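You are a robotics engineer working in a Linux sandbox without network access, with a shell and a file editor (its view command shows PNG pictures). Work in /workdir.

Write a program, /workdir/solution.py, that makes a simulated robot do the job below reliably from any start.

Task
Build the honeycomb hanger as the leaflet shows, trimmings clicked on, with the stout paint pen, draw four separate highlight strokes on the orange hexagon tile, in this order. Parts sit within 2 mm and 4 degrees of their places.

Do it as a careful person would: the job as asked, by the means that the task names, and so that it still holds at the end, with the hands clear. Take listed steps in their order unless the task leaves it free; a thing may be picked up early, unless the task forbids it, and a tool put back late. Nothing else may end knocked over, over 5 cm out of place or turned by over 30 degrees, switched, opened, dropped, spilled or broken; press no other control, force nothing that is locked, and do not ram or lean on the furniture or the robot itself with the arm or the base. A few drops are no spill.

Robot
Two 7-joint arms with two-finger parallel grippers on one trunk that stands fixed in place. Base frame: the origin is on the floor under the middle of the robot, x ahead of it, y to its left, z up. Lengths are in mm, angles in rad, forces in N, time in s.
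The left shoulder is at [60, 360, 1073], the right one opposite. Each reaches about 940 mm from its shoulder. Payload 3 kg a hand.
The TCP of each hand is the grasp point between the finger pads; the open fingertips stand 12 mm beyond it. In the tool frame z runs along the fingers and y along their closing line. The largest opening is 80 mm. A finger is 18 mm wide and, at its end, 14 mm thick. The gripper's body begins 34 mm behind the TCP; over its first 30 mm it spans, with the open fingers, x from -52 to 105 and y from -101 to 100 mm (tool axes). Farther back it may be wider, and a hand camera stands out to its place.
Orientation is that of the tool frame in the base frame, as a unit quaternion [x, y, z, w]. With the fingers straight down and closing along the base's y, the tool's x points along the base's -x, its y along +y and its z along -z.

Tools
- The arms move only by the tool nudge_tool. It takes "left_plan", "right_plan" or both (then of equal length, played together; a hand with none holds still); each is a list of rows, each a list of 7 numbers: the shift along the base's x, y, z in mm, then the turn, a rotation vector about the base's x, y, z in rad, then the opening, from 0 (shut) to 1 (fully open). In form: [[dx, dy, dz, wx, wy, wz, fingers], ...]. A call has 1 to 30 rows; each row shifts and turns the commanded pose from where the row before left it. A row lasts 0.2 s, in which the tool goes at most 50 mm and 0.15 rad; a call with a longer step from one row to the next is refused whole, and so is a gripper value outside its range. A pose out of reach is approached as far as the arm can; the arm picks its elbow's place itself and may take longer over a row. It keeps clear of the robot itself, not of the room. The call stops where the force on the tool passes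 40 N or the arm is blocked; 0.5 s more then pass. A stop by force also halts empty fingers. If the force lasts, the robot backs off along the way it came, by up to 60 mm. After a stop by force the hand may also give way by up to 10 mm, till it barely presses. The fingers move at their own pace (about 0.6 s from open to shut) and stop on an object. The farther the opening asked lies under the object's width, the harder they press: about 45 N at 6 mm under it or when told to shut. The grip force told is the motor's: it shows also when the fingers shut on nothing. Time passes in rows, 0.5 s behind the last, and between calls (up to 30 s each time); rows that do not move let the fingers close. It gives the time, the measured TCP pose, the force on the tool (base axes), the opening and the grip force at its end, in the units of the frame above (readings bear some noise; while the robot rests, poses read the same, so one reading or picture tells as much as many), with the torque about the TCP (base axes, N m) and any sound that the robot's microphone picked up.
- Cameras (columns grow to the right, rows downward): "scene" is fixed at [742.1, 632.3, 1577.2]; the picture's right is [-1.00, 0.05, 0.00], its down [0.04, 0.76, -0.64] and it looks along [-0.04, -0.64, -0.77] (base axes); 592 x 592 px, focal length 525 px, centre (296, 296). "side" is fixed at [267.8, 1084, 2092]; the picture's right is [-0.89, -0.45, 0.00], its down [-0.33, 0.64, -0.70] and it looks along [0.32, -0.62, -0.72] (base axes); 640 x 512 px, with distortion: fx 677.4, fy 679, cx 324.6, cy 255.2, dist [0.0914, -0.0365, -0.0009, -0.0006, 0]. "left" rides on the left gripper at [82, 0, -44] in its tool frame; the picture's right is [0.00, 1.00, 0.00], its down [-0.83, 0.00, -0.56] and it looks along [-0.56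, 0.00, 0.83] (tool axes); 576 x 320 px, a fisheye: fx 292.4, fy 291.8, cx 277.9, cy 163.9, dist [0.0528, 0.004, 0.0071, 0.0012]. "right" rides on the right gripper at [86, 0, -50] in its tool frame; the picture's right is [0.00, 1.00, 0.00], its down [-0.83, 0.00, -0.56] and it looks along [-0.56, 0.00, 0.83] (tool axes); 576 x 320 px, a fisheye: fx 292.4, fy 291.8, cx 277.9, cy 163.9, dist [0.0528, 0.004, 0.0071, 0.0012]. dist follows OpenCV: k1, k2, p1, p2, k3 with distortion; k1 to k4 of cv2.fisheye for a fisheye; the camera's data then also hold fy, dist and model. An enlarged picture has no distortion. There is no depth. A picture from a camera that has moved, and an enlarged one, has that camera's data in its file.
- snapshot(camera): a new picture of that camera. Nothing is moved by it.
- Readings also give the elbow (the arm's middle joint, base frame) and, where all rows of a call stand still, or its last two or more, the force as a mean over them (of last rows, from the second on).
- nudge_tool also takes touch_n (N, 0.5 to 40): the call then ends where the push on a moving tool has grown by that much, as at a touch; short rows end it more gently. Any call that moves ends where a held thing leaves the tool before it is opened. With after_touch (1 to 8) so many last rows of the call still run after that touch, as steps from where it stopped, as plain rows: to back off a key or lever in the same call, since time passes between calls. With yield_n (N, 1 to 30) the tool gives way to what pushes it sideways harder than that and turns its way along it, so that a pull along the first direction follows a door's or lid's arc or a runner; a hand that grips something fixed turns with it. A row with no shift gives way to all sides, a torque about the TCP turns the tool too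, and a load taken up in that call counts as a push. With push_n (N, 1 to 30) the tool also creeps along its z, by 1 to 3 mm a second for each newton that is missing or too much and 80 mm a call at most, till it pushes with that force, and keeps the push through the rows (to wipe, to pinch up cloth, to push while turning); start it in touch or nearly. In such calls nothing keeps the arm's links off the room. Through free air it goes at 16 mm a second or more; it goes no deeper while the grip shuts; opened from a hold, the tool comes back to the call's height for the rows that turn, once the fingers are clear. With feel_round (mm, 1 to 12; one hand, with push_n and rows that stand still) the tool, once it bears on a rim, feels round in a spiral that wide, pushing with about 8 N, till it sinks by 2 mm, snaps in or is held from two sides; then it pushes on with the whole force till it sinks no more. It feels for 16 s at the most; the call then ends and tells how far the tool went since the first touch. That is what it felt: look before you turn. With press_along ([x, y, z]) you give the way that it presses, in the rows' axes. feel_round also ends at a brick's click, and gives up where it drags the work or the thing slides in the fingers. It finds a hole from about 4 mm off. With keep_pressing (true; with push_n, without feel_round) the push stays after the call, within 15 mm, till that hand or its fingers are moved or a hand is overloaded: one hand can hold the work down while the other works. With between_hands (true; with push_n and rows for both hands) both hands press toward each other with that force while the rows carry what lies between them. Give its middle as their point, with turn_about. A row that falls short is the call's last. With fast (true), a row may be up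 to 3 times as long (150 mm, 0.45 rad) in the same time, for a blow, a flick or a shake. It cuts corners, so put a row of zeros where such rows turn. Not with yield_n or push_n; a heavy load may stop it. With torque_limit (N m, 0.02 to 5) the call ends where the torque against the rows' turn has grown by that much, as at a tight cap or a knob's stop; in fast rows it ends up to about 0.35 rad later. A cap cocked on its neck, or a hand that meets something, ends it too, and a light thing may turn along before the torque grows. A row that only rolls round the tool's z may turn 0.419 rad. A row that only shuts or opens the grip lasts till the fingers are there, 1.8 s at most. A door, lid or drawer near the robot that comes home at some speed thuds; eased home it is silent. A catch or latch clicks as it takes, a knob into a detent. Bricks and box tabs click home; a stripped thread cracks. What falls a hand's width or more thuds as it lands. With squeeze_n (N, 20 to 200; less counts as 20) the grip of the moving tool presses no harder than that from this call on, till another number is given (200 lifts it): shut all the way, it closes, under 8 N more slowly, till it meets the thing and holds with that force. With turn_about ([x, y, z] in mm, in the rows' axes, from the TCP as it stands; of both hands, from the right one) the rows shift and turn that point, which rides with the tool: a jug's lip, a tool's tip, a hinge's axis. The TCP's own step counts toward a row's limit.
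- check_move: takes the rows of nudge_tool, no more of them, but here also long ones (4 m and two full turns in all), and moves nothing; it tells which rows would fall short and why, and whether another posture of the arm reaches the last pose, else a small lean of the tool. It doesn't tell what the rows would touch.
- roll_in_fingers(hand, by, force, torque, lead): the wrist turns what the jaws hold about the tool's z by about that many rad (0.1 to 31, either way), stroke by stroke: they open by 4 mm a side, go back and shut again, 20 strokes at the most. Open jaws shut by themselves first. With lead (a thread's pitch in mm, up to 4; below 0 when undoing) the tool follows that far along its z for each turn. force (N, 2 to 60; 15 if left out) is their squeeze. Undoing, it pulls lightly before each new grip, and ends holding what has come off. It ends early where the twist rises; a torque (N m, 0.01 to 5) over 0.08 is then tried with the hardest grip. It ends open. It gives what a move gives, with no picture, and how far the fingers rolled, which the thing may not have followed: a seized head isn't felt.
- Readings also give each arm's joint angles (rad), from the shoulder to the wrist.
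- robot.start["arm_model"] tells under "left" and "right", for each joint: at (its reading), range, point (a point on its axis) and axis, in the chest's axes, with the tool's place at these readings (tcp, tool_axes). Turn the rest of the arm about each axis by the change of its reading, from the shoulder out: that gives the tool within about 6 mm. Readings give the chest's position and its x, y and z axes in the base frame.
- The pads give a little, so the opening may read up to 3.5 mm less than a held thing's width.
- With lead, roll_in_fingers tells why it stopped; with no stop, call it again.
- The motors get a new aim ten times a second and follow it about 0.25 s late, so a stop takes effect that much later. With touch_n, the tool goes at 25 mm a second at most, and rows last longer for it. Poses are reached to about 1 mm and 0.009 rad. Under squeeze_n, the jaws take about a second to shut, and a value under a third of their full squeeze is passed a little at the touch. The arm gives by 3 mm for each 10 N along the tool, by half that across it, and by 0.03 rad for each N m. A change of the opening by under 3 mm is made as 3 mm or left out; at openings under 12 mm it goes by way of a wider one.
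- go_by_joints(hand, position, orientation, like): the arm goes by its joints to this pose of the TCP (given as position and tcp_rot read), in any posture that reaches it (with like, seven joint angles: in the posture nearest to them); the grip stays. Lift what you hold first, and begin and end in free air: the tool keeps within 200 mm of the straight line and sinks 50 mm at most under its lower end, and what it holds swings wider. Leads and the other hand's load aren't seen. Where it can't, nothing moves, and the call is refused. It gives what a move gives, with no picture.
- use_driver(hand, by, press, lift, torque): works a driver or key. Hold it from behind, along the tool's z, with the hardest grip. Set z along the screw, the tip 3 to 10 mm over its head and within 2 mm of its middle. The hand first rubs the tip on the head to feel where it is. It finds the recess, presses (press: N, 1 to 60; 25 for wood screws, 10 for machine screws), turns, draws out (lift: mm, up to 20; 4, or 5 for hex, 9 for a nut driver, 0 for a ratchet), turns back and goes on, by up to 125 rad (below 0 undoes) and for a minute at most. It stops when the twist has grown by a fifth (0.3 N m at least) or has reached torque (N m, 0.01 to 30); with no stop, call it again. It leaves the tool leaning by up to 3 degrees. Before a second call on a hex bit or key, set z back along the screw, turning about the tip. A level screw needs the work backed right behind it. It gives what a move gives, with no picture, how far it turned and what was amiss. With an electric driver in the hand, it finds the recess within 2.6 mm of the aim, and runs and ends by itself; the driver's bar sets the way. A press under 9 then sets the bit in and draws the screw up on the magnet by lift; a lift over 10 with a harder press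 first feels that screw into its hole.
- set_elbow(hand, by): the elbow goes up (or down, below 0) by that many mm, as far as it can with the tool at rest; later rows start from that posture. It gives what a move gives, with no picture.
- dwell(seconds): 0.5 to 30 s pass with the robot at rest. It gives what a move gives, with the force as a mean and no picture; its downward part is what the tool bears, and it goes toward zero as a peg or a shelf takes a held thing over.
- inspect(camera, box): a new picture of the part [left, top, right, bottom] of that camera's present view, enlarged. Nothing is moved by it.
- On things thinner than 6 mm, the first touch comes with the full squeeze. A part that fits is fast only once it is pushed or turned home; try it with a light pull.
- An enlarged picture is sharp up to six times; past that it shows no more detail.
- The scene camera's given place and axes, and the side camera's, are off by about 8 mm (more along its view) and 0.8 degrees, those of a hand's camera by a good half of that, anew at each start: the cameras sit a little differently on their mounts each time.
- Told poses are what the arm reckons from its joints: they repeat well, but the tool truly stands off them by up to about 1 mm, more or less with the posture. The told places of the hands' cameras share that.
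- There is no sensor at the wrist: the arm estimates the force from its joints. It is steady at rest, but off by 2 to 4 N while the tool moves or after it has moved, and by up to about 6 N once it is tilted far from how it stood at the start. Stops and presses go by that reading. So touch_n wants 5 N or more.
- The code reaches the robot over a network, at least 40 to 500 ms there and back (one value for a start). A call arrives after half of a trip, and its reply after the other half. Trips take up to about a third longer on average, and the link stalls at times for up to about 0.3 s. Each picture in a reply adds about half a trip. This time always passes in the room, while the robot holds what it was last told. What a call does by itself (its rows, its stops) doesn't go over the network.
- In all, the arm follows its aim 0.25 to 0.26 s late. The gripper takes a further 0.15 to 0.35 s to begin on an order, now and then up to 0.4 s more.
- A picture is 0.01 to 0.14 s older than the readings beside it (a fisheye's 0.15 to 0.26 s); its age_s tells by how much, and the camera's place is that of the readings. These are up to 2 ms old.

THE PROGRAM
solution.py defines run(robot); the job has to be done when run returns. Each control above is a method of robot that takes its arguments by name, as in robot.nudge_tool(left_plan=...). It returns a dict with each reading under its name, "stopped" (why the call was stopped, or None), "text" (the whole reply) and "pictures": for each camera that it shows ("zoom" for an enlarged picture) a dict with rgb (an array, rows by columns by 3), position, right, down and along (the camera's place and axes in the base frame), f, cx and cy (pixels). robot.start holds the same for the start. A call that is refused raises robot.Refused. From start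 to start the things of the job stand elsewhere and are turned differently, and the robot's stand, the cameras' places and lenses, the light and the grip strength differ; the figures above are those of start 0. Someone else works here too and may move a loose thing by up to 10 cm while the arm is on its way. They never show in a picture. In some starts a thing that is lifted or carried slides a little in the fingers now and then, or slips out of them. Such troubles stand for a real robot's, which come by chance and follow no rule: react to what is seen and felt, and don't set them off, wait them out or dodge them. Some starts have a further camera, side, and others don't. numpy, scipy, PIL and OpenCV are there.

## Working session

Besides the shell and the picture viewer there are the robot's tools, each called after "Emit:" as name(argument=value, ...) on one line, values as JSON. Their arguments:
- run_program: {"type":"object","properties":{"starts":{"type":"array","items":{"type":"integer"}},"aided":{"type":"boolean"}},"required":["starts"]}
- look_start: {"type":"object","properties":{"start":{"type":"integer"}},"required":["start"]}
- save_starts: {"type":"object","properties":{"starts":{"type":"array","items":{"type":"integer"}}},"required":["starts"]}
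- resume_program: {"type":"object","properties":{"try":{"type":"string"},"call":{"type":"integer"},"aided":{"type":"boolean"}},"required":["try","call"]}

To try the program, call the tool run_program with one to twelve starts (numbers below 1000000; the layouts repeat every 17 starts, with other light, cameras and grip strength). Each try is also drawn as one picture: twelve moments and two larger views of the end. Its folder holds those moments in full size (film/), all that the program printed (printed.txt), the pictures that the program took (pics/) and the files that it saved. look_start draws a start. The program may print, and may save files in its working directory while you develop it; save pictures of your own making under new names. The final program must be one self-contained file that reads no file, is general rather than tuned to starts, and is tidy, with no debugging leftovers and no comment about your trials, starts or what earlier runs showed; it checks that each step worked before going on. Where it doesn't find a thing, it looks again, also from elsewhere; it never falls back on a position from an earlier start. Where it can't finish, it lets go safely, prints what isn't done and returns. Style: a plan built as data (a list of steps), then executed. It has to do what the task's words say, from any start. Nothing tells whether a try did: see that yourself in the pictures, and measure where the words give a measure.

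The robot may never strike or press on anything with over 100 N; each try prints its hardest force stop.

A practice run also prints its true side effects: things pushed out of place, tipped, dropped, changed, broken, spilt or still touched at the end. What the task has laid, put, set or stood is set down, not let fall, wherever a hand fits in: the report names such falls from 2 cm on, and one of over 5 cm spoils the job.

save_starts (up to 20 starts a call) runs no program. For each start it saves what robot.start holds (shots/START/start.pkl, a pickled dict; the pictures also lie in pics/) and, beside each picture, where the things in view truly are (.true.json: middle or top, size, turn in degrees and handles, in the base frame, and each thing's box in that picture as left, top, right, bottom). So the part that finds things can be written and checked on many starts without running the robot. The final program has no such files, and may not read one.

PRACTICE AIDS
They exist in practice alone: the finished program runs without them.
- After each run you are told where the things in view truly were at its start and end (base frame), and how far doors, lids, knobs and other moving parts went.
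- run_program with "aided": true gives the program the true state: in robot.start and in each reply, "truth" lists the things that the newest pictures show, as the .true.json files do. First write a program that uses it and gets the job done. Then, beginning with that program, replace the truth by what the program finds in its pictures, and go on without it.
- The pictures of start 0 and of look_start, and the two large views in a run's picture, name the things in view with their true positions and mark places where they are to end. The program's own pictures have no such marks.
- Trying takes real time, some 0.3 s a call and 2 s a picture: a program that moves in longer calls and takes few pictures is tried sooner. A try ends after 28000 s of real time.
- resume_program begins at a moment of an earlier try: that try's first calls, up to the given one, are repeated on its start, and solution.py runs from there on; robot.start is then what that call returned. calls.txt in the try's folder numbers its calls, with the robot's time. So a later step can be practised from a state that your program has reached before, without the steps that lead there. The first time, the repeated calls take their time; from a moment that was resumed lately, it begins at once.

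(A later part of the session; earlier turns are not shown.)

```bash
cd /workdir && cat dev/p4_hand.py && cat dev/x_far.py
```

```text
# --------------------------------------------------------------------------- the hands

FINGERS_DOWN = np.diag([-1.0, 1, -1, 1])
MOST_ROWS = 30
USUAL_POSTURE = [0.0, 0.1, 0.0, 1.95, 0.0, 1.1, 0.0]    # joint angles with the elbow up and the fingers down


def tool_pose(stance):
    """A stance is (x, y, z, heading, tilt): the hand's camera faces along the heading, the fingers
    close across it, and a positive tilt points them that way."""
    return pose(*stance[:4]) @ twist([0, 0, 0, 0, -stance[4], 0]) @ FINGERS_DOWN


def stance_of(T):
    heading = np.arctan2(-T[0, 1], T[1, 1])
    return np.r_[T[:3, 3], heading, np.arctan2(T[:2, 2] @ unit(heading), -T[2, 2])]


def raised(stance, by):
    return stance + [0, 0, by, 0, 0]


def at_height(stance, z):
    return np.r_[stance[:2], z, stance[3:]]


def between(stances, step, turn):
    """The way through these stances in steps of that length and turn at the most."""
    for start, goal in zip(stances, stances[1:]):
        count = int(max(norm(goal[:3] - start[:3]) / step, norm(goal[3:] - start[3:]) / turn)) + 1
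        yield from start + np.outer(np.arange(1, count + 1) / count, goal - start)


def finger_shape(gap):
    """What the hand hides from its own camera."""
    pad = box([-9.5, 9.5], [gap / 2 - 1, gap / 2 + 14], [-10, 12])
    root = np.vstack([box([-10, 10], [gap / 2 + 3, gap / 2 + 16], [-8]),
                      box([-12, 12], [gap / 2, gap / 2 + 28], [-36])])
    body = box([-32, 32], [-101, 101], [-34, -100])
    return Shape(hiders=[part * [1, side, 1] for part in (pad, root) for side in (1, -1)] + [body])


def pad_edges(gap):
    """The edges of the dark finger pads that the hand's camera sees."""
    edges = np.array([[(7.1, 2, 10.8), (7.1, 9, 10.8)], [(8.6, 9.5, 9.8), (8.8, 9.5, -4.5)],
                      [(9, 8.1, -6), (-7, 8.1, -6)], [(-8.2, 7, -5.9), (-8.2, 2, -5.9)]]) + [0, gap / 2, 0]
    return np.vstack([edges, edges * [1, -1, 1]])


@functools.lru_cache
def hand_balls(gap):
    """Balls (x, y, z, radius) that fill the hand with some room to spare, in the tool's axes."""
    finger = np.vstack([box([-9, 0, 9], [0, 7, 14], [FINGERTIP]), box([-9, 9], [17], [-6]),
                        box([-12, 12], [28], [-33])]) + [0, gap / 2, 0]
    underside = np.vstack([box([-22, 0, 22], np.linspace(-91, 91, 10), [-47]), box([-42], [-20, 0, 20], [-47]),
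                           box([45, 70, 95], [-14, 14], [-47])])
    sized = [(finger, 0), (finger * [1, -1, 1], 0), (underside, 16), (box([0], [-66, 66], [-80]), 42),
             (box([0, 80], [0], [-85]), 42), (box([0], [0], [-130, -180, -230]), 62)]
    return np.vstack([np.c_[points, np.full(len(points), radius)] for points, radius in sized])


def camera_pose(picture):
    T = np.eye(4)
    T[:3, :3] = Rotation.from_matrix(np.c_[picture["right"], picture["down"], picture["along"]]).as_matrix()
    T[:3, 3] = picture["position"]
    return T


class Hand:
    """One arm with its gripper and camera.  It keeps track of the pose that it was last told."""

    def __init__(self, robot, side):
        self.robot, self.side = robot, side
        self.sign = 1 if side == "left" else -1
        start = robot.start
        first_joint = start["arm_model"][side]["point"][0]
        self.shoulder = np.add(start["chest position"], first_joint @ np.array(start["chest axes"]))
        self.clicks = 0
        self.read(start)
        self.aim = self.tool
        self.stance = self.wound(stance_of(self.tool))
        self.opening = min(1.0, self.gap / FULL_GAP + 0.01)
        self.lens = start["pictures"][side]
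        self.mount = inv(self.tool) @ camera_pose(self.lens)
        self.correction, self.calibrated = np.eye(4), False
        self.settled = True

    def read(self, reply):
        self.tool = np.eye(4)
        self.tool[:3, :3] = Rotation.from_quat(reply[self.side + "_tcp_rot"]).as_matrix()
        self.tool[:3, 3] = reply[self.side + "_position"]
        self.gap = reply[self.side + "_finger_gap"]
        self.joints = np.array(reply[self.side + "_joint angles"])
        self.stopped, self.time = reply["stopped"], reply["t"]
        self.clicks += any(sound in str(reply.get("heard")) for sound in ("snap", "click"))

    def slipped(self):
        """Whether the last call ended because the load left the fingers."""
        return "left the tool" in str(self.stopped)

    # ----- reach

    def bearing(self, point):
        return np.arctan2(point[1] - self.shoulder[1], point[0] - self.shoulder[0])

    def wrist_turn(self, stance):
        """How far the last joint stands from the middle of its range."""
        return wrap(stance[3] - self.bearing(stance) + self.sign * 45 * DEG)

    def wound(self, stance):
        """The same stance, its heading counted the way the wrist can turn."""
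        return np.r_[stance[:3], self.bearing(stance) - self.sign * 45 * DEG + self.wrist_turn(stance), stance[4]]

    def wrist(self, stance):
        """Where the forearm ends."""
        axis = np.r_[np.sin(stance[4]) * unit(stance[3]), -np.cos(stance[4])]
        knuckle = stance[:3] - 207 * axis
        inward = np.cross(axis, np.cross(self.shoulder - knuckle, axis))
        return knuckle + 88 * inward / norm(inward)

    def strain(self, stance):
        """How near a stance comes to the straight arm or to the end of the wrist's turn, which are at 1."""
        return max((norm(self.wrist(stance) - self.shoulder) - 519) / 200, abs(self.wrist_turn(stance)) / (158 * DEG))

    def twisted(self):
        """Whether the shoulder or the wrist has swung round into a posture in which the arm reaches less."""
        return abs(self.joints[[0, 2, 4]]).max() > 100 * DEG

    def balls(self, stance, gap):
        """The hand and the forearm as (x, y, lowest z, radius)."""
        balls, wrist = hand_balls(gap), self.wrist(stance)
        forearm = wrist + np.outer(np.linspace(0, 0.35, 6), self.shoulder - wrist)
        balls = np.vstack([np.c_[apply(tool_pose(stance), balls[:, :3]), balls[:, 3]], np.c_[forearm, np.full(6, 65)]])
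        balls[:, 2] -= balls[:, 3]
        return balls

    # ----- moving

    def play(self, rows, **how):
        self.read(self.robot.nudge_tool(**{self.side + "_plan": rows}, **how))

    def move(self, *stances, gap=None, step=40.0, rest=0, **how):
        """Goes through the stances.  Tells whether it got to the last one without a stop."""
        way = [self.stance, *map(self.wound, stances)]
        if gap is not None:
            self.opening = float(np.clip(gap / FULL_GAP, 0, 1))
        poses = [self.aim] + [tool_pose(stance) for stance in between(way, step, 0.13)]
        rows = [[*(T[:3, 3] - last[:3, 3]), *Rotation.from_matrix((T @ inv(last))[:3, :3]).as_rotvec(), self.opening]
                for last, T in zip(poses, poses[1:] + rest * poses[-1:])]
        for k in range(0, len(rows), MOST_ROWS):
            self.play(np.array(rows[k:k + MOST_ROWS]).tolist(), **how)
            if self.stopped:
                break
        self.settled = rest >= 3 and not self.stopped
        self.stance, self.aim = way[-1], poses[-1]
        miss = inv(self.aim) @ self.tool
        on_course = norm(miss[:3, 3]) < 3 and np.trace(miss) > 4 - 0.025 ** 2
        if self.stopped or "touch_n" not in how and (rest or not on_course):
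            self.aim, self.stance = self.tool, self.wound(stance_of(self.tool))
        return on_course and not self.stopped

    def swing(self, stance):
        """Goes to a stance by the joints, into the usual posture.  Tells whether the arm could."""
        orientation = Rotation.from_matrix(tool_pose(stance)[:3, :3]).as_quat().tolist()
        try:
            self.read(self.robot.go_by_joints(hand=self.side, position=stance[:3].tolist(), orientation=orientation,
                                              like=USUAL_POSTURE))
        except self.robot.Refused:
            return False
        self.aim, self.stance, self.settled = self.tool, self.wound(stance_of(self.tool)), False
        return not self.stopped

    def rest(self, rows=3, **how):
        self.play(rows * [[0, 0, 0, 0, 0, 0, self.opening]], **how)
        self.settled = True

    def settle_grip(self):
        """Waits till the fingers have stopped moving."""
        for _ in range(6):
            before = self.gap
            self.rest()
            if abs(self.gap - before) < 0.25:
                break

    def grip(self, gap, **how):
        self.opening = float(np.clip(gap / FULL_GAP, 0, 1))
        self.rest(5, **how)

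    # ----- looking

    def camera(self):
        return self.tool @ self.mount @ self.correction

    def fisheye_pixels(self, points):
        q = apply(inv(self.camera()), points)
        angle = np.arctan2(norm(q[:, :2]), q[:, 2])
        bent = angle * (1 + sum(k * angle ** (2 * n + 2) for n, k in enumerate(self.lens["dist"])))
        centre = [self.lens["cx"], self.lens["cy"]]
        return centre + self.lens["f"] * q[:, :2] * (bent / (norm(q[:, :2]) + 1e-9))[:, None]

    def look(self, points=None):
        """A picture that just holds these points, or a wide one."""
        if not self.settled:
            self.rest()
        size = np.array(self.lens["rgb"].shape[1::-1])
        middle, half = size / 2, np.array([200.0, 160.0])
        if points is not None:
            at = self.fisheye_pixels(np.asarray(points))
            middle = np.clip((at.min(0) + at.max(0)) / 2, 20, size - 20)
            half = np.clip(abs(at - middle).max(), 40, 200) * np.ones(2)
            half[1] = min(half[1], middle[1], size[1] - middle[1])
        corners = np.r_[np.maximum(middle - half, 0), np.minimum(middle + half, size)]
        picture = self.robot.inspect(camera=self.side, box=[int(c) for c in corners])["pictures"]["zoom"]
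        return View(picture, self.tool, self.camera(), [(finger_shape(self.gap), self.tool)])

def _far(spy):
    now = spy.r.start; spy.start = _pk.load(open('/workdir/shots/2022/start.pkl','rb')); job = Job(spy)
    for h in job.hands: h.read(now); h.aim = h.tool; h.stance = h.wound(stance_of(h.tool))
    job.bench.mounted = set(SEATS) - {'bow'}; job.clicked = set(PEGS) - {'bow'}; charts = []
    for hand, lookout in itertools.product(job.hands, LOOKOUTS):
        charts.append(job.overlook(hand, lookout)); job.pick_out(hand, charts[-1], {'frame','stand','bow'} - set(job.bench.at))
    job.bench.lay_out(charts); job.search({'frame','stand','bow'} - set(job.bench.at))
    job.stand_trail.append(pose(707,-206,740,yaw_of(job.bench.at['stand'])))
    left = list(itertools.dropwhile(job.attempt, PLAN[9:])); job.attempt(LEAVE); print('left', [s.text for s in left])
_run = _far
```

```bash
cd /workdir && cat dev/dbg.py && cat tmp/common.py | head -60 && head -60 runs/058_start2022/debug.txt
```

```text
import pickle as _pk, sys as _sys, time as _time
np.set_printoptions(precision=2, suppress=True, linewidth=160)
_LOG = []
_NAMES={'honeycomb frame':'frame','teal hexagon tile':'teal','orange hexagon tile':'orange','white hexagon tile':'white','red bead':'bead','small sunflower':'sunflower','gingham bow':'bow','resin bee':'bee','stout paint pen':'pen','pen stand':'stand'}
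_TRUTH = {}
_N = [0, 0.0]
def _truth(reply):
    for t in reply.get('truth') or ():
        if t['name'] in _NAMES:
            k=_NAMES[t['name']]; T=pose(t['centre'][0],t['centre'][1],t['foot_top_z'][0],t['yaw']*DEG)
            if k=='frame': T=T@pose(0,-19.3)
            if k=='bow': T=T@pose(0,11.7)
            _TRUTH[k]=(T,_N[0],t)
def _who(n=2, count=3):
    f=_sys._getframe(n); out=[]
    while f and len(out)<count:
        if f.f_code.co_name not in ('follow','move','play','rest','look','_look','_logged_look','call','_logged_fit','fit','<genexpr>'): out.append(f.f_code.co_name)
        f=f.f_back
    return '<'.join(out)
_DROPS='@DROPS@'.split(); _SEED=int(_DROPS.pop(0)) if _DROPS else 0
_TAPE=[]; _QUIET=[False]; _print=print
_OUT=[]
def print(*a,**k):
    line=' '.join(map(str,a)); _OUT.append(line); ex=_sys.exc_info()[1]
    if ex is not None and not isinstance(ex,Trouble):
        import traceback; _print('BUG',''.join(traceback.format_exception(ex)[-5:]))
    if not _QUIET[0] and not line.startswith(('#','   ')) and 'TEST:' not in line: _print(f'@{_N[0]}',line[:170])
def _pack(rep): return {**rep,'pictures':{c:{**p,'rgb':cv2.imencode('.png',p['rgb'])[1]} for c,p in rep.get('pictures',{}).items()}}
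def _unpack(rep): return {**rep,'pictures':{c:{**p,'rgb':cv2.imdecode(p['rgb'],1)} for c,p in rep['pictures'].items()}}
class _Cut(BaseException): pass
class _Spy:
    def __init__(self, robot):
        self.r=robot; self.start=robot.start; self.Refused=robot.Refused; self.old=[]
        if robot.start['t']>0 and len(open('/workdir/dev/resume.txt').read().split())==2:
            run_,n=open('/workdir/dev/resume.txt').read().split()
            tape=_pk.load(open(f'/workdir/runs/{run_}/tape.pkl','rb')); self.start=_unpack(tape[0][2]); self.old=tape[1:int(n)+1]
            assert abs(self.old[-1][2].get('t',robot.start['t'])-robot.start['t'])<1.5,(self.old[-1][2].get('t'),robot.start['t'])
        _TAPE.append(('start',{},_pack(self.start)))
    def __getattr__(self, name):
        fn=getattr(self.r,name)
        def call(**k):
            drop=False
            if _time.process_time()>900 or _N[0]>1000: _print('DBG: cut off'); raise _Cut
            if name=='nudge_tool' and _DROPS:
                f=_sys._getframe(1); chain=[]; job=None
                while f:
                    chain.append(f.f_code.co_name)
                    if f.f_code.co_name=='carry': job=f.f_locals['self']
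                    f=f.f_back
                key=job and job.load.name+('back' if 'return_pen' in chain else '')
                side='left_plan' if 'left_plan' in k else 'right_plan'; rows=k[side]
                if key in _DROPS and len(rows)>8:
                    _DROPS.remove(key); rng=np.random.default_rng(int(abs(self.start['left_position'][0])*10)+len(_DROPS)+_SEED)
                    n=int(rng.integers(max(4,len(rows)//2-1),len(rows)-3)); rows=[list(r) for r in rows[:n+2]]
                    for r in rows[n-2:]: r[6]=min(1,(max(job.load.gap,15)+14)/80)
                    k={**k,side:rows}; drop=True
            if self.old:
                nm,k0,rep=self.old.pop(0); rep=_unpack(rep); _QUIET[0]=len(self.old)>1
                if nm!=name or repr(k0)[:60]!=repr(k)[:60]: _print('DIVERGED',_N[0]+1,nm,name)
            else: _QUIET[0]=False; rep=fn(**k)
            if drop: rep={**rep,'stopped':'TEST: the held thing left the tool'}
            _TAPE.append((name,k,_pack(rep))); _N[0]+=1; _N[1]=rep.get('t',_N[1]); _truth(rep)
            if name=='go_by_joints': print(f"@JOINTS {k['hand']} {k['position']} ->",rep[k['hand']+'_position'],rep[k['hand']+'_joint angles'],rep['stopped'])
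            if name=='nudge_tool':
                side='left' if 'left_plan' in k else 'right'; rows=np.array(k[side+'_plan'])
                T=np.eye(4); T[:3,:3]=Rotation.from_quat(rep[side+'_tcp_rot']).as_matrix(); T[:3,3]=rep[side+'_position']; st=stance_of(T)
                extra=[l for l in rep['text'].split('\n') if not l.startswith(('left_','right_','t:','chest','truth','left joints','right joints','stopped'))]
                print(f"#{_N[0]} t{_N[1]:.0f} {_who(1)} {side[0]} {len(rows)}r", {a:b for a,b in k.items() if 'plan' not in a} or '', '->', np.round(st[:3],1), np.round(st[3:]/DEG,1), 'gap',rep[side+'_finger_gap'],int(rep[side+'_grip_force']),'F',np.array(rep[side+'_force']), (rep['stopped'] or '').split('hand): ')[-1][:60].replace('the force on the tool changed by as much as was asked; the c','TOUCH'), ' '.join(extra)[:200])
            return rep
        return call
_look = Hand.look
def _logged_look(self, *a, **k):
    v = _look(self, *a, **k)
    _LOG.append(dict(hand=self.side, f=v.f, centre=v.centre, camera=v.camera, gap=self.gap, tool=v.tool, mount=self.mount, correction=self.correction.copy(), tag=_who(1), call=_N[0]))
    return v
Hand.look = _logged_look
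_fit = Scout.fit
def _logged_fit(self, hand, name, guess, *a, **k):
    t0=_time.process_time(); g=_fit(self, hand, name, guess, *a, **k); e=_LOG[-1]
    e.update(name=name, guess=guess, args=a[:3], pose=g.pose, quality=g.quality, at=dict(self.bench.at))
    err=''
    if name in _TRUTH and _TRUTH[name][1]==_N[0]:
        T=_TRUTH[name][0]; e['truth']=T; P=KINDS[name].period; R=pose(yaw=-stance_of(hand.tool)[3])[:3,:3]
        err=f"err(fwd,left,up) {R@(g.pose[:3,3]-T[:3,3])} {wrap(yaw_of(g.pose)-yaw_of(T),P)/DEG if P else 0:.1f}"
    print(f"#{_N[0]} L{len(_LOG)-1} {_who(1)} {hand.side[0]} {name} q{g.quality:.2f} n0", np.round(g.pose[:3,3],1), f"yaw{yaw_of(g.pose)/DEG:.1f} lean{lean_of(g.pose)/DEG:.1f} d{norm(g.pose[:3,3]-guess[:3,3]):.1f}", err, f"{_time.process_time()-t0:.1f}s")
    return g
Scout.fit = _logged_fit
_sf = Scout.sight_fallen
def _logged_sf(self, hand, name, point):
    t0=_time.process_time(); ok=_sf(self, hand, name, point); e=_LOG[-1]; T=self.bench.at.get(name) if ok else None; t=_TRUTH.get(name)
    e.update(name=name, point=point, pose=T, at=dict(self.bench.at), truth=t and t[2])
    print(f"#{_N[0]} L{len(_LOG)-1} FALLEN {_who(2)} {hand.side[0]} {name} at {np.round(point)}", ok and f"mid {np.round(KINDS[name].middle(T),1)} yaw{yaw_of(T)/DEG:.0f} lean{lean_of(T)/DEG:.0f}", 'true', t and t[1]==_N[0] and (t[2]['centre'],t[2]['yaw'],t[2].get('tilt'),t[2]['foot_top_z']), f"{_time.process_time()-t0:.1f}s")
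    return ok
Scout.sight_fallen = _logged_sf
_shift = Job.shift
def _logged_shift(self, m):
    print(f"   MOVE {m.name} {m.hold.hand.side} heading{m.hold.stance[3]/DEG:.0f} {m.hold.grip} lift{m.lift} -> {m.goal[:3,3]}"); _shift(self, m)
Job.shift = _logged_shift
_app = Job.approach
def _approach(self, hand, stance):
    _app(self, hand, stance); print('   approach miss', hand.tool[:3,3]-stance[:3], (stance_of(hand.tool)[3:]-hand.wound(stance)[3:]+np.pi)%(2*np.pi)/DEG-180, 'held', self.load.held[:3,3] if self.load else '')
Job.approach = _approach
def _dropper(fn):
    def wrapped(self, *a):
        load=self.load; hit=[d for d in _DROPS if d.startswith(load.name+'@')]
        if hit and not _QUIET[0]:
            _DROPS.remove(hit[0]); x,y,z=map(float,hit[0].split('@')[1].split(',')); self.line_up() if load.name!='pen' else 0
            goal=load.stance_at(apply(self.bench.at['frame'],[x,y,z]),load.hand.stance)
            self.follow(load.hand,at_height(goal,load.hand.stance[2]),goal,step=10,rest=3); load.hand.grip(max(load.gap,15)+14); load.hand.rest(5)
            self.follow(load.hand,raised(goal,60 if load.name!='pen' else 80),step=10); load.hand.grip(0); load.hand.settle_grip(); raise Trouble('TEST: dropped')
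        return fn(self,*a)
    return wrapped
_take_up=Job.take_up
def _slide_up(self,name,hold):
    _take_up(self,name,hold); hit=[d for d in _DROPS if d.startswith(name+'~')]
    if hit and not _QUIET[0]:
        _DROPS.remove(hit[0]); h=hold.hand; h.grip(30); self.follow(h,raised(h.stance,float(hit[0].split('~')[1])),step=8,rest=3); h.grip(0); h.settle_grip()
        print('TEST: slid'); by=float(hit[0].split('~')[1])
        def once(hand,st,**k):
            del self.follow; self.follow(hand,raised(st,-by),**k)
        self.follow=once
Job.take_up=_slide_up
Job.thread=_dropper(Job.thread); Job.view_tile=_dropper(Job.view_tile)
_push = Job.push
def _logged_push(self, name, hand, start, end):
    print(f"PUSH {name} {hand.side} {start[:3]} h{start[3]/DEG:.0f} t{start[4]/DEG:.0f} by {(end-start)[:2]}"); _push(self, name, hand, start, end)
Job.push = _logged_push
_run = run
def _transplant(spy):
    """Replays an earlier try with its own code, then goes on with this code after a trouble."""
    run_,n,_=open('/workdir/dev/resume.txt').read().split(); n=int(n); d=f'/workdir/runs/{run_}'
    G={'print':lambda *a:None}; exec(compile(open(d+'/solution.py').read().split('import pickle as _pk')[0],'old','exec'),G)
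    tape=_pk.load(open(d+'/tape.pkl','rb'))
    class Stop(BaseException): pass
    class R:
        start=_unpack(tape[0][2]); Refused=KeyError; k=0
        def __getattr__(s,name):
            def fn(**k):
                if s.k>=n: raise Stop
                s.k+=1; assert tape[s.k][0]==name,(s.k,name); return _unpack(tape[s.k][2])
            return fn
    old=G['Job'](R()); lost=set()
    srch=old.search
    def search(names,*a,**k):
        at={m:old.bench.at[m] for m in names if m in old.bench.at}
        try: return srch(names,*a,**k)
        except Stop: old.bench.at.update(at); old.lost|=set(names); raise
    old.search=search; ov=old.overlook; tones={}
    def overlook(h,l):
        c=ov(h,l); tones[h]=Chart(c.view,740).table_tone; return c
    old.overlook=overlook
    try:
        for i,step in enumerate(G['PLAN']): old.attempt(step)
    except Stop: pass
    spy.start=R.start; job=Job(spy); _N[0]=n; _TAPE[:]=tape[:n+1]
    for k,v in vars(old).items():
        if k not in ('robot','hands','bench','planner','search','overlook'): setattr(job,k,v)
    vars(job.bench).update(vars(old.bench)); job.bench.tabulated=None; m=dict(zip(old.hands,job.hands))
    for a,b in m.items(): vars(b).update({k:v for k,v in vars(a).items() if k!='robot'}); b.read(spy.r.start) if b.side+'_position' in spy.r.start else 0; b.aim=b.tool; b.stance=b.wound(stance_of(b.tool))
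    job.placed={k:(m[h],s) for k,(h,s) in job.placed.items()}
    job.table_tones={m[h]:t for h,t in tones.items()}
    if job.load: job.load.__class__=Load; job.load.hand=m[job.load.hand]
    def again(job): job.clear_hands(); job.search(job.lost)
    left=list(itertools.dropwhile(job.attempt,[Step('again',again)]+PLAN[i:])); job.attempt(LEAVE); print('left',[s.text for s in left])
def _scrambled(spy):
    rng=np.random.default_rng(int(abs(spy.start['left_position'][0])*10+abs(spy.start['right_position'][1])*1000)+_SEED)
    job=Job(spy); [job.attempt(s) for s in PLAN[:2]]
    def one(job,name):
        T=job.bench.at[name]; h=job.bench.height
        if name=='stand': goals=[g for g in job.planner.places('stand')]; goals=[goals[k] for k in rng.permutation(len(goals))]
        elif name=='frame': goals=[pose(rng.uniform(700,860),rng.uniform(-170,170),h,yaw_of(T)+rng.uniform(-75,75)*DEG) for _ in range(150)]
        else: goals=[pose(rng.uniform(590,900),rng.uniform(-470,470),h,yaw_of(T)+rng.uniform(-120,120)*DEG) for _ in range(150)]
        move=job.planner.shift_to(name,goals,lambda g: name!='stand' or abs(g[1,3])>180)
        if move: job.shift(move)
    if 'scramble' in _DROPS:
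        for name in [*rng.permutation(list(SEATS))[:3],'frame',*rng.permutation(list(SEATS))[:3],'frame','stand']: job.attempt(Step('scramble',one,(str(name),)))
    job.attempt(LEAVE); new=Job(spy); new.hands[:]=job.hands
    tilts=[int(d[4:]) for d in _DROPS if d.startswith('tilt')]
    if tilts: Planner.TILTS['pen']=(int(rng.choice(tilts)),)
    print('scrambled; pen tilts',Planner.TILTS['pen'])
    left=list(itertools.dropwhile(new.attempt,PLAN)); new.attempt(LEAVE); print('left',[s.text for s in left])
_mount=Job.mount
def _twisted_mount(self,name):
    if 'twist' in _DROPS and name in ('orange','teal','bee') and name not in self.bench.mounted and ('tw'+name) not in _DROPS:
        _DROPS.append('tw'+name)
        for h in self.hands:
            for o in self.hands:
                if o is not h: self.park(o) if not o.twisted() else 0
            h.move(at_height(h.stance,self.bench.height+350),step=20)
            like=np.array([2.7,-1.3,-1.9,1.7,-1.3,1.2,0] if name!='teal' else [0.2,0.3,-0.3,1.9,2.8,-0.5,-2.5])*[h.sign,1,h.sign,1,h.sign,1,1]
            for st in ([620,h.sign*330,self.bench.height+350,0,0],[620,h.sign*330,self.bench.height+350,0,-0.5],[700,h.sign*330,self.bench.height+350,0,-1.0]):
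                st=np.array(st,float)
                try: h.read(self.robot.go_by_joints(hand=h.side,position=st[:3].tolist(),orientation=Rotation.from_matrix(tool_pose(st)[:3,:3]).as_quat().tolist(),like=like.tolist()))
                except self.robot.Refused as e: print('TWIST refused',e.args); continue
                h.aim,h.stance=h.tool,h.wound(stance_of(h.tool)); print('TWIST',h.side,h.joints,h.twisted())
                if h.twisted(): break
    if 'doubt' in _DROPS and name=='sunflower':
        _DROPS.remove('doubt'); self.doubt_tiles(); self.lost.add('frame'); raise Trouble('forced doubt '+str(self.doubted))
    _mount(self,name)
for _k,_s in enumerate(PLAN):
    if _s.action is _mount: PLAN[_k]=_s._replace(action=_twisted_mount)
def run(robot):
    global _run
    if any(d=='scramble' or d.startswith('tilt') for d in _DROPS): _run=_scrambled
    try: (_transplant if robot.start['t']>0 and len(open('/workdir/dev/resume.txt').read().split())==3 else _run)(_Spy(robot))
    except _Cut: pass
    finally:
        open('debug.txt','w').write('\n'.join(_OUT)+'\n')
        _pk.dump(_LOG, open('log.pkl', 'wb')); _pk.dump(_TAPE, open('tape.pkl', 'wb'))
import pickle,sys,cv2,numpy as np,glob,os
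sys.path.insert(0,'/workdir/tmp'); sys.path.insert(0,'/workdir')
from mont import mont
src=''.join(open(f).read() for f in sorted(glob.glob('/workdir/dev/p[0-9]*_*.py')))
exec(compile(src,'src','exec'),globals())
def mkview(e,corr=None):
    v=View(dict(rgb=e['rgb'],f=e['f'],cx=e['centre'][0]+.5,cy=e['centre'][1]+.5),e['told'],e['correction'] if corr is None else corr,[(finger_shape(e['gap']),e['tool'])])
    v.tool=e['tool']; v.mount=e['mount']; v.hand=e['hand']; v.tag=e['tag']; v.gap=e['gap']
    return v
def load(run): return pickle.load(open(f'/workdir/runs/{run}/log.pkl','rb'))
LAY=pickle.load(open('/workdir/tmp/layouts.pkl','rb'))
NAMES={'honeycomb frame':'frame','teal hexagon tile':'teal','orange hexagon tile':'orange','white hexagon tile':'white','red bead':'bead','small sunflower':'sunflower','gingham bow':'bow','resin bee':'bee','stout paint pen':'pen','pen stand':'stand'}
def truth(start):
    out={}
    for n,t in LAY[start%17].items():
        T=pose(t['centre'][0],t['centre'][1],t['foot_top_z'][0],t['yaw']*DEG); k=NAMES[n]
        if k=='frame': T=T@pose(0,-19.3)
        if k=='bow': T=T@pose(0,11.7)
        out[k]=T
    if 'stand' not in out: out['stand']=out['pen'].copy(); out['stand'][2,3]=740
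    return out
SURV=[(s,f'008_start{s}') for s in range(17,23)]+[(s,f'009_start{s}') for s in range(23,34)]
def fingercal(e):
    v=mkview(e,np.eye(4)); v.hiders=[]
    sh=Shape(lines=apply(inv(e['mount']),pad_edges(e['gap'])),step=.5); T=v.told
    for shift,turn in ((14,.001),(3,.005)):
        g=locate(v,sh,T,np.r_[3*[8],3*[turn]],(shift,)*3); T=g.pose
    return inv(g.pose)@v.told,g.quality
#1 t408 travel<overlook<_far l 9r  -> [ 620.5  150.1 1089.6] [0.1 0.1] gap 79.9 0 F [ 0.9 -0.5  0.9]  
#4 L2 sight<sight_upright<pick_out l bow q0.77 n0 [ 932.8 -226.9  740.1] yaw104.7 lean0.1 d15.6 err(fwd,left,up) [ 0.09 -0.89  0.14] -0.3 0.4s
#5 t412 travel<overlook<_far l 8r  -> [ 619.8  430.2 1090.8] [ 0.  -0.3] gap 79.9 0 F [0.6 0.6 1.4]  
#7 t415 park<travel<overlook l 6r  -> [ 450.   399.8 1049.6] [-0.  0.] gap 79.9 0 F [1.8 0.5 0.2]  
#8 t417 travel<overlook<_far r 9r  -> [ 620.  -149.2 1089.4] [0.1 0. ] gap 79.6 0 F [-0.7  0.2  0.4]  
#11 L6 sight<sight_upright<pick_out r stand q0.89 n0 [ 787.8 -289.1  741.1] yaw-6.2 lean0.1 d11.6 err(fwd,left,up) [2.78 2.87 1.1 ] -0.2 0.2s
#12 L7 sight_stowed_pen<sight_upright<pick_out r pen q0.95 n0 [ 787.2 -288.5  751.8] yaw-6.2 lean0.4 d1.9 err(fwd,left,up) [0.2  3.52 2.78] 0.0 0.1s
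#13 t421 travel<overlook<_far r 9r  -> [ 619.3 -430.9 1090.1] [0.1 0. ] gap 79.6 0 F [0.8 2.3 1.2]  
#15 t424 park<travel<overlook r 8r  -> [ 450.8 -400.2 1049.9] [0.1 0. ] gap 79.6 0 F [-0.6 -0.2 -0.1]  
#16 t427 travel<overlook<search l 10r  -> [ 620.   149.7 1089.6] [0.  0.1] gap 79.9 0 F [-0.1 -1.1  1.1]  
#18 L10 sight<sight_upright<pick_out_stray l frame q0.90 n0 [665.7  18.4 740.9] yaw1.1 lean0.3 d36.4 err(fwd,left,up) [0.37 0.68 0.94] 0.1 0.7s
   MOVE stand right heading54 Grip(heading=1.0471975511965976, width=15.8, tips=101.0, x=0.0, y=0.0, tilt=0.0, rough=False, bite=5.0) lift0 -> [ 699.2  -397.54  741.1 ]
#19 t452 park<travel<take l 10r  -> [ 450.4  400.7 1051.2] [-0.   0.1] gap 79.9 0 F [ 0.9 -0.3  1.4]  
#20 t456 travel<take<shift r 12r  -> [ 788.4 -289.3  918.9] [53.6 -0. ] gap 29.0 0 F [-0.2  0.6 -0.5]  
#21 L11 sight<take<shift r stand q0.93 n0 [ 786.2 -290.5  740.9] yaw-6.3 lean0.4 d2.1 err(fwd,left,up) [ 1.9  -0.08  0.87] -0.3 0.2s
#22 t457 take<shift<_logged_shift r 1r  -> [ 786.2 -289.8  884. ] [53.6  0.1] gap 29.0 0 F [-0.2  0.5  0.8]  
#23 t459 take<shift<_logged_shift r 9r {'touch_n': 10} -> [ 786.1 -290.2  853.4] [53.6  0.1] gap 29.0 0 F [0.2 0.2 1.5]  
#24 L12 sight<take<shift r stand q0.95 n0 [ 786.  -290.4  740.6] yaw-6.1 lean0.4 d0.4 err(fwd,left,up) [1.83 0.13 0.56] -0.1 0.2s
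#25 t462 grip<take<shift r 5r  -> [ 786.1 -290.3  853.5] [53.6  0.2] gap 15.1 37 F [ 0.2 -0.3  0.9]  
#26 t464 shift<_logged_shift<make_way r 11r  -> [ 699.2 -397.1  854.4] [53.5  0.4] gap 14.9 36 F [1.6 1.3 1.5]  
#27 t465 shift<_logged_shift<make_way r 2r  -> [ 699.4 -396.9  854.4] [53.6  0.1] gap 14.9 37 F [1.5 1.4 3.9]  
#28 t467 grip<let_go<shift r 5r  -> [ 699.5 -396.9  853.6] [53.6  0.1] gap 29.0 0 F [0.1 1.6 2.5]  
#29 t469 let_go<shift<_logged_shift r 6r  -> [ 698.9 -396.7  919. ] [53.6 -0.2] gap 29.0 0 F [-0.5  0.4 -0.2]  
#30 L13 sight<shift<_logged_shift r stand q0.97 n0 [ 705.3 -388.2  741.1] yaw-6.1 lean0.5 d10.9 err(fwd,left,up) [2.25 0.01 1.07] -0.1 0.3s
   MOVE bow right heading177 Grip(heading=1.2566370614359172, width=63, tips=5.8, x=0.0, y=0.0, tilt=-0.6457718232379019, rough=True, bite=5.0) lift0 -> [ 785.   -225.    740.94]
#31 t503 travel<take<shift r 22r  -> [ 933.4 -227.6  825.2] [176.7 -36.6] gap 75.4 0 F [0.  0.8 0.3]  
#32 L14 sight<take<shift r bow q0.90 n0 [ 933.1 -225.8  739.6] yaw104.9 lean0.5 d1.2 err(fwd,left,up) [-0.38 -0.21 -0.42] -0.1 0.2s
#33 t504 take<shift<_logged_shift r 1r  -> [ 933.3 -226.   790.5] [177.1 -37. ] gap 75.4 0 F [ 1.6  0.8 -1.4]  
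#34 t506 take<shift<_logged_shift r 9r {'touch_n': 10} -> [ 933.2 -225.9  760.7] [177.1 -37.1] gap 75.4 0 F [ 1.3  0.6 -1.5]  
#35 L15 sight<take<shift r bow q0.92 n0 [ 933.8 -225.7  740.5] yaw104.9 lean0.3 d1.1 err(fwd,left,up) [-1.04 -0.39  0.49] -0.1 0.1s
#36 t508 grip<take<shift r 5r  -> [ 933.  -226.   760.6] [177.1 -37.1] gap 0.0 22 F [ 0.1  1.4 -1. ] the held thing left the tool; the commanded pose is now the  
#37 t511 grip<let_go<take r 5r  -> [ 933.1 -226.4  760.9] [177.1 -37.1] gap 76.5 0 F [ 0.3  0.9 -0.7]  
#38 t512 let_go<take<shift r 6r  -> [ 932.8 -225.8  826.1] [177.1 -37.1] gap 76.5 0 F [-0.3  2.7 -0.6]  
click the bow on: the fingers did not close on the bow
#39 t514 clear_hands<attempt<_far r 6r  -> [ 932.9 -226.2  916.4] [177.1 -37. ] gap 76.5 0 F [ 0.9  1.5 -1.4]  
   MOVE bow right heading195 Grip(heading=1.5707963267948966, width=63, tips=5.8, x=0.0, y=0.0, tilt=-0.6457718232379019, rough=True, bite=5.0) lift0 -> [ 785.   -225.    740.94]
#40 t543 travel<take<shift r 8r  -> [ 933.8 -226.1  825.4] [-165.1  -36.9] gap 76.5 0 F [ 0.   0.6 -0.1]  
#41 L16 sight<take<shift r bow q0.20 n0 [ 947.8 -236.6  740.4] yaw100.7 lean0.1 d17.8 err(fwd,left,up) [ 16.69 -10.3    0.41] -16.3 0.2s
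#42 t544 travel<overlook<search r 3r  -> [ 933.4 -226.1  916.9] [-165.1  -37. ] gap 76.5 0 F [-0.1  1.8 -0.4]  
#43 t551 travel<overlook<search r 30r  -> [ 620.7 -150.6 1090.3] [ 0.1 -0.1] gap 79.9 0 F [0.  0.  0.7]  
#45 L18 sight<sight_upright<pick_out r bow q0.74 n0 [ 968.  -239.3  741.1] yaw117.6 lean0.4 d12.6 err(fwd,left,up) [1.47 3.02 1.1 ] 0.6 0.3s
click the bow on: the bow could not be taken
#46 t565 travel<overlook<search r 10r  -> [ 619.5 -430.  1090.9] [0.2 0.1] gap 79.9 0 F [-0.4  1.8  0.5]  
#48 L20 sight<sight_upright<pick_out r bow q0.73 n0 [ 968.7 -238.9  741.1] yaw117.5 lean0.5 d9.8 err(fwd,left,up) [2.18 3.41 1.12] 0.5 0.5s
click the bow on: the bow could not be taken
#49 t581 travel<overlook<search r 8r  -> [ 720.2 -259.7 1090.9] [-0.5 -0.1] gap 79.9 0 F [-0.1  0.6  0.6]  
#51 L22 sight<sight_upright<pick_out r bow q0.79 n0 [ 968.1 -240.   740.9] yaw117.4 lean0.2 d9.6 err(fwd,left,up) [1.55 2.29 0.94] 0.4 0.3s
click the bow on: the bow could not be taken
#52 t595 travel<overlook<search r 8r  -> [ 559.8 -290.  1090.9] [ 0.1 -0. ] gap 79.9 0 F [-0.6 -0.4  0.7]  
#54 L24 sight<sight_upright<pick_out r bow q0.71 n0 [ 969.6 -239.   741.2] yaw117.5 lean0.5 d12.4 err(fwd,left,up) [2.99 3.31 1.2 ] 0.5 0.3s
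click the bow on: the bow could not be taken
#55 t608 park<travel<overlook r 8r  -> [ 450.  -400.2 1050.4] [ 0.1 -0. ] gap 79.9 0 F [0.5 1.  0.6]  
#56 t611 travel<overlook<search l 10r  -> [ 619.9  150.7 1091.4] [-0.   0.1] gap 79.9 0 F [1.1 0.  1.6]  
#58 t615 park<travel<overlook l 10r  -> [ 449.3  400.1 1050.6] [-0.   0.1] gap 79.9 0 F [1.7 0.7 0.6]  
#59 t618 travel<overlook<search r 10r  -> [ 641.1 -399.7 1091.1] [-49.7  -0.3] gap 79.9 0 F [-1.5  0.5  0.7]  
#61 L27 sight<sight_upright<pick_out r bow q0.76 n0 [ 968.7 -240.   741. ] yaw117.5 lean0.4 d6.2 err(fwd,left,up) [-0.34  3.1   0.99] 0.5 0.3s
click the bow on: the bow could not be taken
#62 t631 park<withdraw<attempt r 10r  -> [ 449.  -400.2 1050.8] [-0.3  0.2] gap 79.9 0 F [-0.1  0.4  1.1]  
left ['click the bow on', 'draw stroke 1', 'draw stroke 2', 'draw stroke 3', 'draw stroke 4', 'put the pen back', 'put the pen stand back']
```

```bash
cd /workdir && grep -h -i "bow" runs/0[2-5]*/debug.txt | grep -i -E "shift|move|Grip" | cut -c1-220 | head -80
```

```text
#209 L73 sight<take<shift r bow q0.88 n499 [ 921.8 -310.3  739.3] yaw36.8 lean0.4 d1.9 err(fwd,left,up) [ 0.07 -0.37 -0.7 ] -0.2 0.1s
#212 L74 sight<take<shift r bow q0.91 n479 [ 921.9 -310.4  739.9] yaw36.9 lean0.3 d0.6 err(fwd,left,up) [-0.05 -0.27 -0.15] -0.1 0.2s
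#218 L75 sight<shift<fetch r bow q0.85 n496 [ 786.4 -304.4  739.6] yaw-20.1 lean0.3 d3.6 err(fwd,left,up) [ 0.88 -0.26 -0.37] -0.1 0.5s
#178 L66 sight<take<shift r bow q0.87 n504 [ 699.1 -123.1  740.3] yaw15.4 lean0.4 d1.1 err(fwd,left,up) [-0.42 -0.28  0.25] -0.6 0.2s
#181 L67 sight<take<shift r bow q0.88 n489 [ 699.1 -122.9  740.4] yaw15.4 lean0.4 d0.3 err(fwd,left,up) [-0.14 -0.27  0.42] -0.6 0.2s
#187 L68 sight<shift<fetch r bow q0.84 n504 [ 707.5 -152.3  740.3] yaw-38.4 lean0.3 d4.3 err(fwd,left,up) [-0.06  0.79  0.29] -0.4 0.7s
   MOVE bow right heading139 Grip(heading=0.0, width=16, tips=5.8, x=0.0, y=0.0, tilt=0.0, rough=False) lift30 -> [ 685.   -225.    740.82]
#25 L16 sight<take<shift r bow q0.88 n620 [642.9 -91.5 739.8] yaw139.3 lean0.3 d1.1 err(fwd,left,up) [-0.89  0.08 -0.23] 0.3 0.2s
#28 L17 sight<take<shift r bow q0.90 n528 [643.2 -91.4 740.3] yaw139.3 lean0.2 d0.6 err(fwd,left,up) [-1.08 -0.16  0.27] 0.3 0.1s
#34 L18 sight<shift<_logged_shift r bow q0.91 n620 [ 685.1 -224.9  740.2] yaw139.4 lean0.2 d0.7 err(fwd,left,up) [0.15 0.18 0.19] 0.4 0.3s
   MOVE bow right heading189 Grip(heading=2.5132741228718345, width=63, tips=5.8, x=0.0, y=0.0, tilt=-0.6457718232379019, rough=True) lift0 -> [ 810.   -300.    740.24]
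#302 L109 sight<take<shift r bow q0.87 n615 [ 913.6 -230.4  739.2] yaw44.6 lean0.6 d1.6 err(fwd,left,up) [ 0.03 -0.36 -0.78] -0.4 0.2s
#305 L110 sight<take<shift r bow q0.91 n590 [ 914.  -230.5  739.8] yaw44.6 lean0.4 d0.6 err(fwd,left,up) [-0.28 -0.22 -0.24] -0.4 0.2s
#311 L111 sight<shift<_logged_shift r bow q0.85 n612 [ 811.9 -299.1  739.3] yaw14.7 lean0.6 d1.6 err(fwd,left,up) [ 0.   -0.65 -0.67] -0.3 1.0s
   MOVE bow right heading148 Grip(heading=3.141592653589793, width=16, tips=5.8, x=0.0, y=0.0, tilt=-0.20943951023931956, rough=False) lift0 -> [ 760.   -150.    740.24]
#328 L117 sight<take<shift r bow q0.89 n616 [796.3 -86.7 739.2] yaw-31.9 lean0.6 d2.7 err(fwd,left,up) [ 0.95  0.16 -0.77] 0.1 0.3s
#331 L118 sight<take<shift r bow q0.91 n545 [796.3 -86.8 739.4] yaw-31.9 lean0.4 d0.4 err(fwd,left,up) [ 0.92  0.28 -0.62] 0.1 0.2s
#337 L119 sight<shift<_logged_shift r bow q0.90 n620 [ 761.8 -150.8  739.5] yaw-32.2 lean0.5 d1.8 err(fwd,left,up) [ 0.48 -0.04 -0.51] -0.2 0.4s
   MOVE bow right heading197 Grip(heading=2.792526803190927, width=34.0, tips=5.8, x=-19, y=0.0, tilt=-0.3839724354387525, rough=True) lift0 -> [ 810.   -300.    739.87]
#353 L40 sight<take<shift r bow q0.87 n604 [ 921.3 -311.3  739.3] yaw37.0 lean0.3 d4.5 err(fwd,left,up) [ 0.86  0.43 -0.72] 0.0 0.1s
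#356 L41 sight<take<shift r bow q0.89 n574 [ 922.  -310.9  739.9] yaw37.1 lean0.3 d1.0 err(fwd,left,up) [ 0.08  0.24 -0.07] 0.1 0.1s
#362 L42 sight<shift<_logged_shift r bow q0.82 n602 [ 809.6 -303.1  739.5] yaw-20.3 lean0.3 d3.5 err(fwd,left,up) [ 0.34  0.24 -0.51] -0.3 1.0s
   MOVE bow right heading52 Grip(heading=3.141592653589793, width=16, tips=5.8, x=0.0, y=0.0, tilt=0.0, rough=False) lift32 -> [ 710.   -150.    739.79]
#397 L56 sight<take<shift r bow q0.89 n622 [715.8 -42.  761.5] yaw-128.2 lean0.3 d2.5 err(fwd,left,up) [-0.06  0.46  0.51] -0.2 0.4s
#400 L57 sight<take<shift r bow q0.89 n529 [716.1 -42.  761.2] yaw-128.2 lean0.5 d0.4 err(fwd,left,up) [0.09 0.22 0.18] -0.2 0.2s
#406 L58 FALLEN find_again<shift<_logged_shift r bow at [ 711. -150.  748.] mid [ 711.1 -148.7  746.6] yaw-128 lean0 true ([701.0, -143.0, 748.0], -128.0, 0, [740.0, 756.0]) 32.5s
   MOVE bow right heading197 Grip(heading=2.792526803190927, width=34.0, tips=5.8, x=-19, y=0.0, tilt=-0.3839724354387525, rough=True) lift0 -> [ 810.   -300.    739.87]
#198 L72 sight<take<shift r bow q0.86 n603 [ 921.9 -311.6  740. ] yaw36.8 lean0.4 d3.2  0.1s
#201 L73 sight<take<shift r bow q0.91 n574 [ 922.1 -311.8  740.4] yaw36.8 lean0.3 d0.5  0.1s
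#207 L74 sight<shift<_logged_shift r bow q0.83 n606 [ 812.2 -304.4  740.3] yaw-20.2 lean0.7 d3.6  1.0s
   MOVE bow right heading88 Grip(heading=1.2566370614359172, width=63, tips=5.8, x=0.0, y=0.0, tilt=0.0, rough=True) lift0 -> [ 710.   -150.    740.69]
#242 L90 sight<take<shift r bow q0.88 n609 [ 699.5 -123.3  739.9] yaw16.0 lean0.2 d2.6  0.1s
#245 L91 sight<take<shift r bow q0.88 n591 [ 700.1 -123.1  740.1] yaw16.0 lean0.1 d0.6  0.1s
#251 L92 sight<shift<_logged_shift r bow q0.79 n603 [ 710.3 -149.5  739.8] yaw-28.8 lean0.3 d1.1  1.1s
   MOVE bow right heading139 Grip(heading=0.0, width=16, tips=5.8, x=0.0, y=0.0, tilt=0.0, rough=False) lift30 -> [ 685.   -225.    739.57]
#25 L16 sight<take<shift r bow q0.90 n620 [642.  -90.4 739.7] yaw139.3 lean0.3 d1.7  0.1s
#28 L17 sight<take<shift r bow q0.90 n536 [642.6 -90.6 739.8] yaw139.4 lean0.2 d0.7  0.1s
#34 L18 sight<shift<_logged_shift r bow q0.92 n621 [ 684.6 -224.9  739.9] yaw139.4 lean0.4 d0.9  0.2s
   MOVE bow right heading189 Grip(heading=2.5132741228718345, width=63, tips=5.8, x=0.0, y=0.0, tilt=-0.6457718232379019, rough=True) lift0 -> [ 810.   -300.    740.64]
#194 L71 sight<take<shift r bow q0.87 n614 [ 914.  -231.4  739.2] yaw44.7 lean0.3 d2.4  0.1s
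#197 L72 sight<take<shift r bow q0.91 n589 [ 914.3 -231.4  739.9] yaw44.7 lean0.1 d0.7  0.1s
#203 L73 sight<shift<_logged_shift r bow q0.87 n609 [ 810.3 -300.3  739. ] yaw19.4 lean0.4 d1.7  0.9s
   MOVE bow right heading183 Grip(heading=3.490658503988659, width=34.0, tips=5.8, x=-19, y=0.0, tilt=-0.6457718232379019, rough=True) lift0 -> [ 785.   -200.    739.86]
#187 L70 sight<take<shift r bow q0.90 n610 [899.5 -77.3 739.6] yaw-17.5 lean0.3 d1.6  0.2s
#190 L71 sight<take<shift r bow q0.91 n560 [899.8 -77.2 739.7] yaw-17.5 lean0.3 d0.3  0.2s
#196 L72 sight<shift<_logged_shift r bow q0.85 n612 [ 786.6 -197.7  739.4] yaw-7.8 lean0.6 d1.9  0.9s
   MOVE bow right heading26 Grip(heading=5.340707511102648, width=63, tips=5.8, x=0.0, y=0.0, tilt=0.3490658503988659, rough=True) lift0 -> [ 785.   -175.    740.16]
#188 L71 sight<take<shift r bow q0.84 n591 [ 855.1 -158.5  739.2] yaw79.4 lean0.2 d2.3  0.1s
#191 L72 sight<take<shift r bow q0.86 n460 [ 855.1 -158.4  739.4] yaw79.3 lean0.3 d0.2  0.1s
#197 L73 sight<shift<_logged_shift r bow q0.81 n616 [ 784.7 -176.1  739.1] yaw16.9 lean0.1 d1.6  0.9s
   MOVE bow right heading54 Grip(heading=0.0, width=16, tips=5.8, x=0.0, y=0.0, tilt=0.0, rough=False) lift0 -> [ 610.   -150.    739.96]
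#168 L65 sight<take<shift r bow q0.90 n620 [ 665.4 -231.4  739.3] yaw53.9 lean0.2 d1.9  0.2s
#171 L66 sight<take<shift r bow q0.89 n530 [ 665.6 -231.4  739.5] yaw54.0 lean0.2 d0.3  0.2s
#177 L67 sight<shift<_logged_shift r bow q0.90 n620 [ 609.5 -150.2  739.7] yaw54.1 lean0.2 d0.5  0.2s
   MOVE bow right heading144 Grip(heading=0.3490658503988659, width=34.0, tips=5.8, x=19, y=0.0, tilt=-0.5235987755982988, rough=True) lift0 -> [ 785.   -175.    740.33]
#189 L72 sight<take<shift r bow q0.88 n615 [ 886.1 -180.   739.3] yaw123.7 lean0.3 d3.1  0.2s
#192 L73 sight<take<shift r bow q0.91 n577 [ 886.2 -180.7  739.1] yaw123.8 lean0.2 d0.7  0.2s
#198 L74 sight<shift<_logged_shift r bow q0.84 n613 [ 787.4 -173.4  738.7] yaw137.3 lean0.4 d3.6  1.7s
   MOVE bow right heading140 Grip(heading=0.0, width=16, tips=5.8, x=0.0, y=0.0, tilt=0.0, rough=False) lift30 -> [ 685.   -225.    740.27]
#25 L16 sight<take<shift r bow q0.89 n0 [643.1 -91.3 739.5] yaw139.3 lean0.1 d2.0 err(fwd,left,up) [-0.22 -0.92 -0.5 ] 0.3 0.2s
#28 L17 sight<take<shift r bow q0.91 n0 [643.1 -91.2 739.8] yaw139.3 lean0.3 d0.3 err(fwd,left,up) [-0.18 -0.97 -0.16] 0.3 0.2s
#34 L18 sight<shift<_logged_shift r bow q0.91 n0 [ 684.9 -225.7  739.7] yaw139.3 lean0.0 d0.6 err(fwd,left,up) [-0.36 -0.45 -0.34] 0.3 0.2s
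   MOVE bow left heading-99 Grip(heading=0.0, width=24.0, tips=5.8, x=-19, y=0.0, tilt=-0.3839724354387525, rough=True) lift32 -> [635.  100.  741.4]
#249 L90 sight<take<shift l bow q0.89 n0 [723.6   5.9 753.5] yaw-99.8 lean13.4 d1.4 err(fwd,left,up) [-0.44 -2.99  4.49] 0.2 0.5s
#252 L91 sight<take<shift l bow q0.92 n0 [725.4   5.  757.6] yaw-100.1 lean1.1 d4.5 err(fwd,left,up) [-0.97 -0.3   0.56] -0.1 0.4s
#258 L92 FALLEN find_again<shift<_logged_shift l bow at [635.  99. 754.] mid [635.4 100.6 748.2] yaw-98 lean0 true ([624.0, 102.0, 748.0], -98.0, 0, [740.0, 756.0]) 1.0s
   MOVE bow left heading-65 Grip(heading=0.3490658503988659, width=34.0, tips=5.8, x=-19, y=0.0, tilt=0.0, rough=True) lift32 -> [760.   250.   740.05]
#282 L97 sight<take<shift l bow q0.89 n0 [693.5 169.9 752.1] yaw-85.1 lean12.5 d2.4 err(fwd,left,up) [-0.76 -1.98  3.06] -0.1 0.4s
#286 L98 sight<take<shift l bow q0.52 n0 [695.1 167.8 756.8] yaw-94.4 lean9.8 d5.4 err(fwd,left,up) [ 1.78 -1.5  -1.19] -9.4 0.3s
#292 L99 FALLEN find_again<shift<_logged_shift l bow at [760. 249. 746.] mid [762.5 245.3 746.8] yaw-77 lean0 true ([750.0, 244.0, 748.0], -77.0, 0, [740.0, 756.0]) 1.2s
   MOVE bow right heading17 Grip(heading=-0.3490658503988659, width=34.0, tips=5.8, x=-19, y=0.0, tilt=0.3490658503988659, rough=True) lift0 -> [ 810.   -325.    740.16]
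#212 L76 sight<take<shift r bow q0.85 n0 [ 921.2 -311.   739.4] yaw36.9 lean0.1 d1.9  0.2s
#215 L77 sight<take<shift r bow q0.79 n0 [ 921.2 -311.2  739.6] yaw36.6 lean0.1 d0.2  0.1s
#221 L78 sight<shift<_logged_shift r bow q0.76 n0 [ 812.5 -323.4  739.5] yaw114.7 lean0.2 d3.3  1.1s
   MOVE bow left heading-41 Grip(heading=3.141592653589793, width=16, tips=5.8, x=0.0, y=0.0, tilt=0.0, rough=False) lift0 -> [ 610.   -125.    741.69]
#26 L16 sight<take<shift l bow q0.88 n0 [643.3 -91.6 739.5] yaw139.3 lean0.3 d2.2  0.2s
#29 L17 sight<take<shift l bow q0.10 n0 [638.6 -97.2 739.4] yaw124.3 lean0.2 d7.4  0.3s
   MOVE bow left heading-35 Grip(heading=3.141592653589793, width=16, tips=5.8, x=0.0, y=0.0, tilt=0.0, rough=False) lift30 -> [610.   100.   741.69]
#36 L20 sight<take<shift l bow q0.89 n0 [664.6 -39.7 739.4] yaw145.2 lean0.2 d2.6  0.2s
#39 L21 sight<take<shift l bow q0.91 n0 [664.3 -39.4 739.7] yaw145.2 lean0.2 d0.6  0.2s
```

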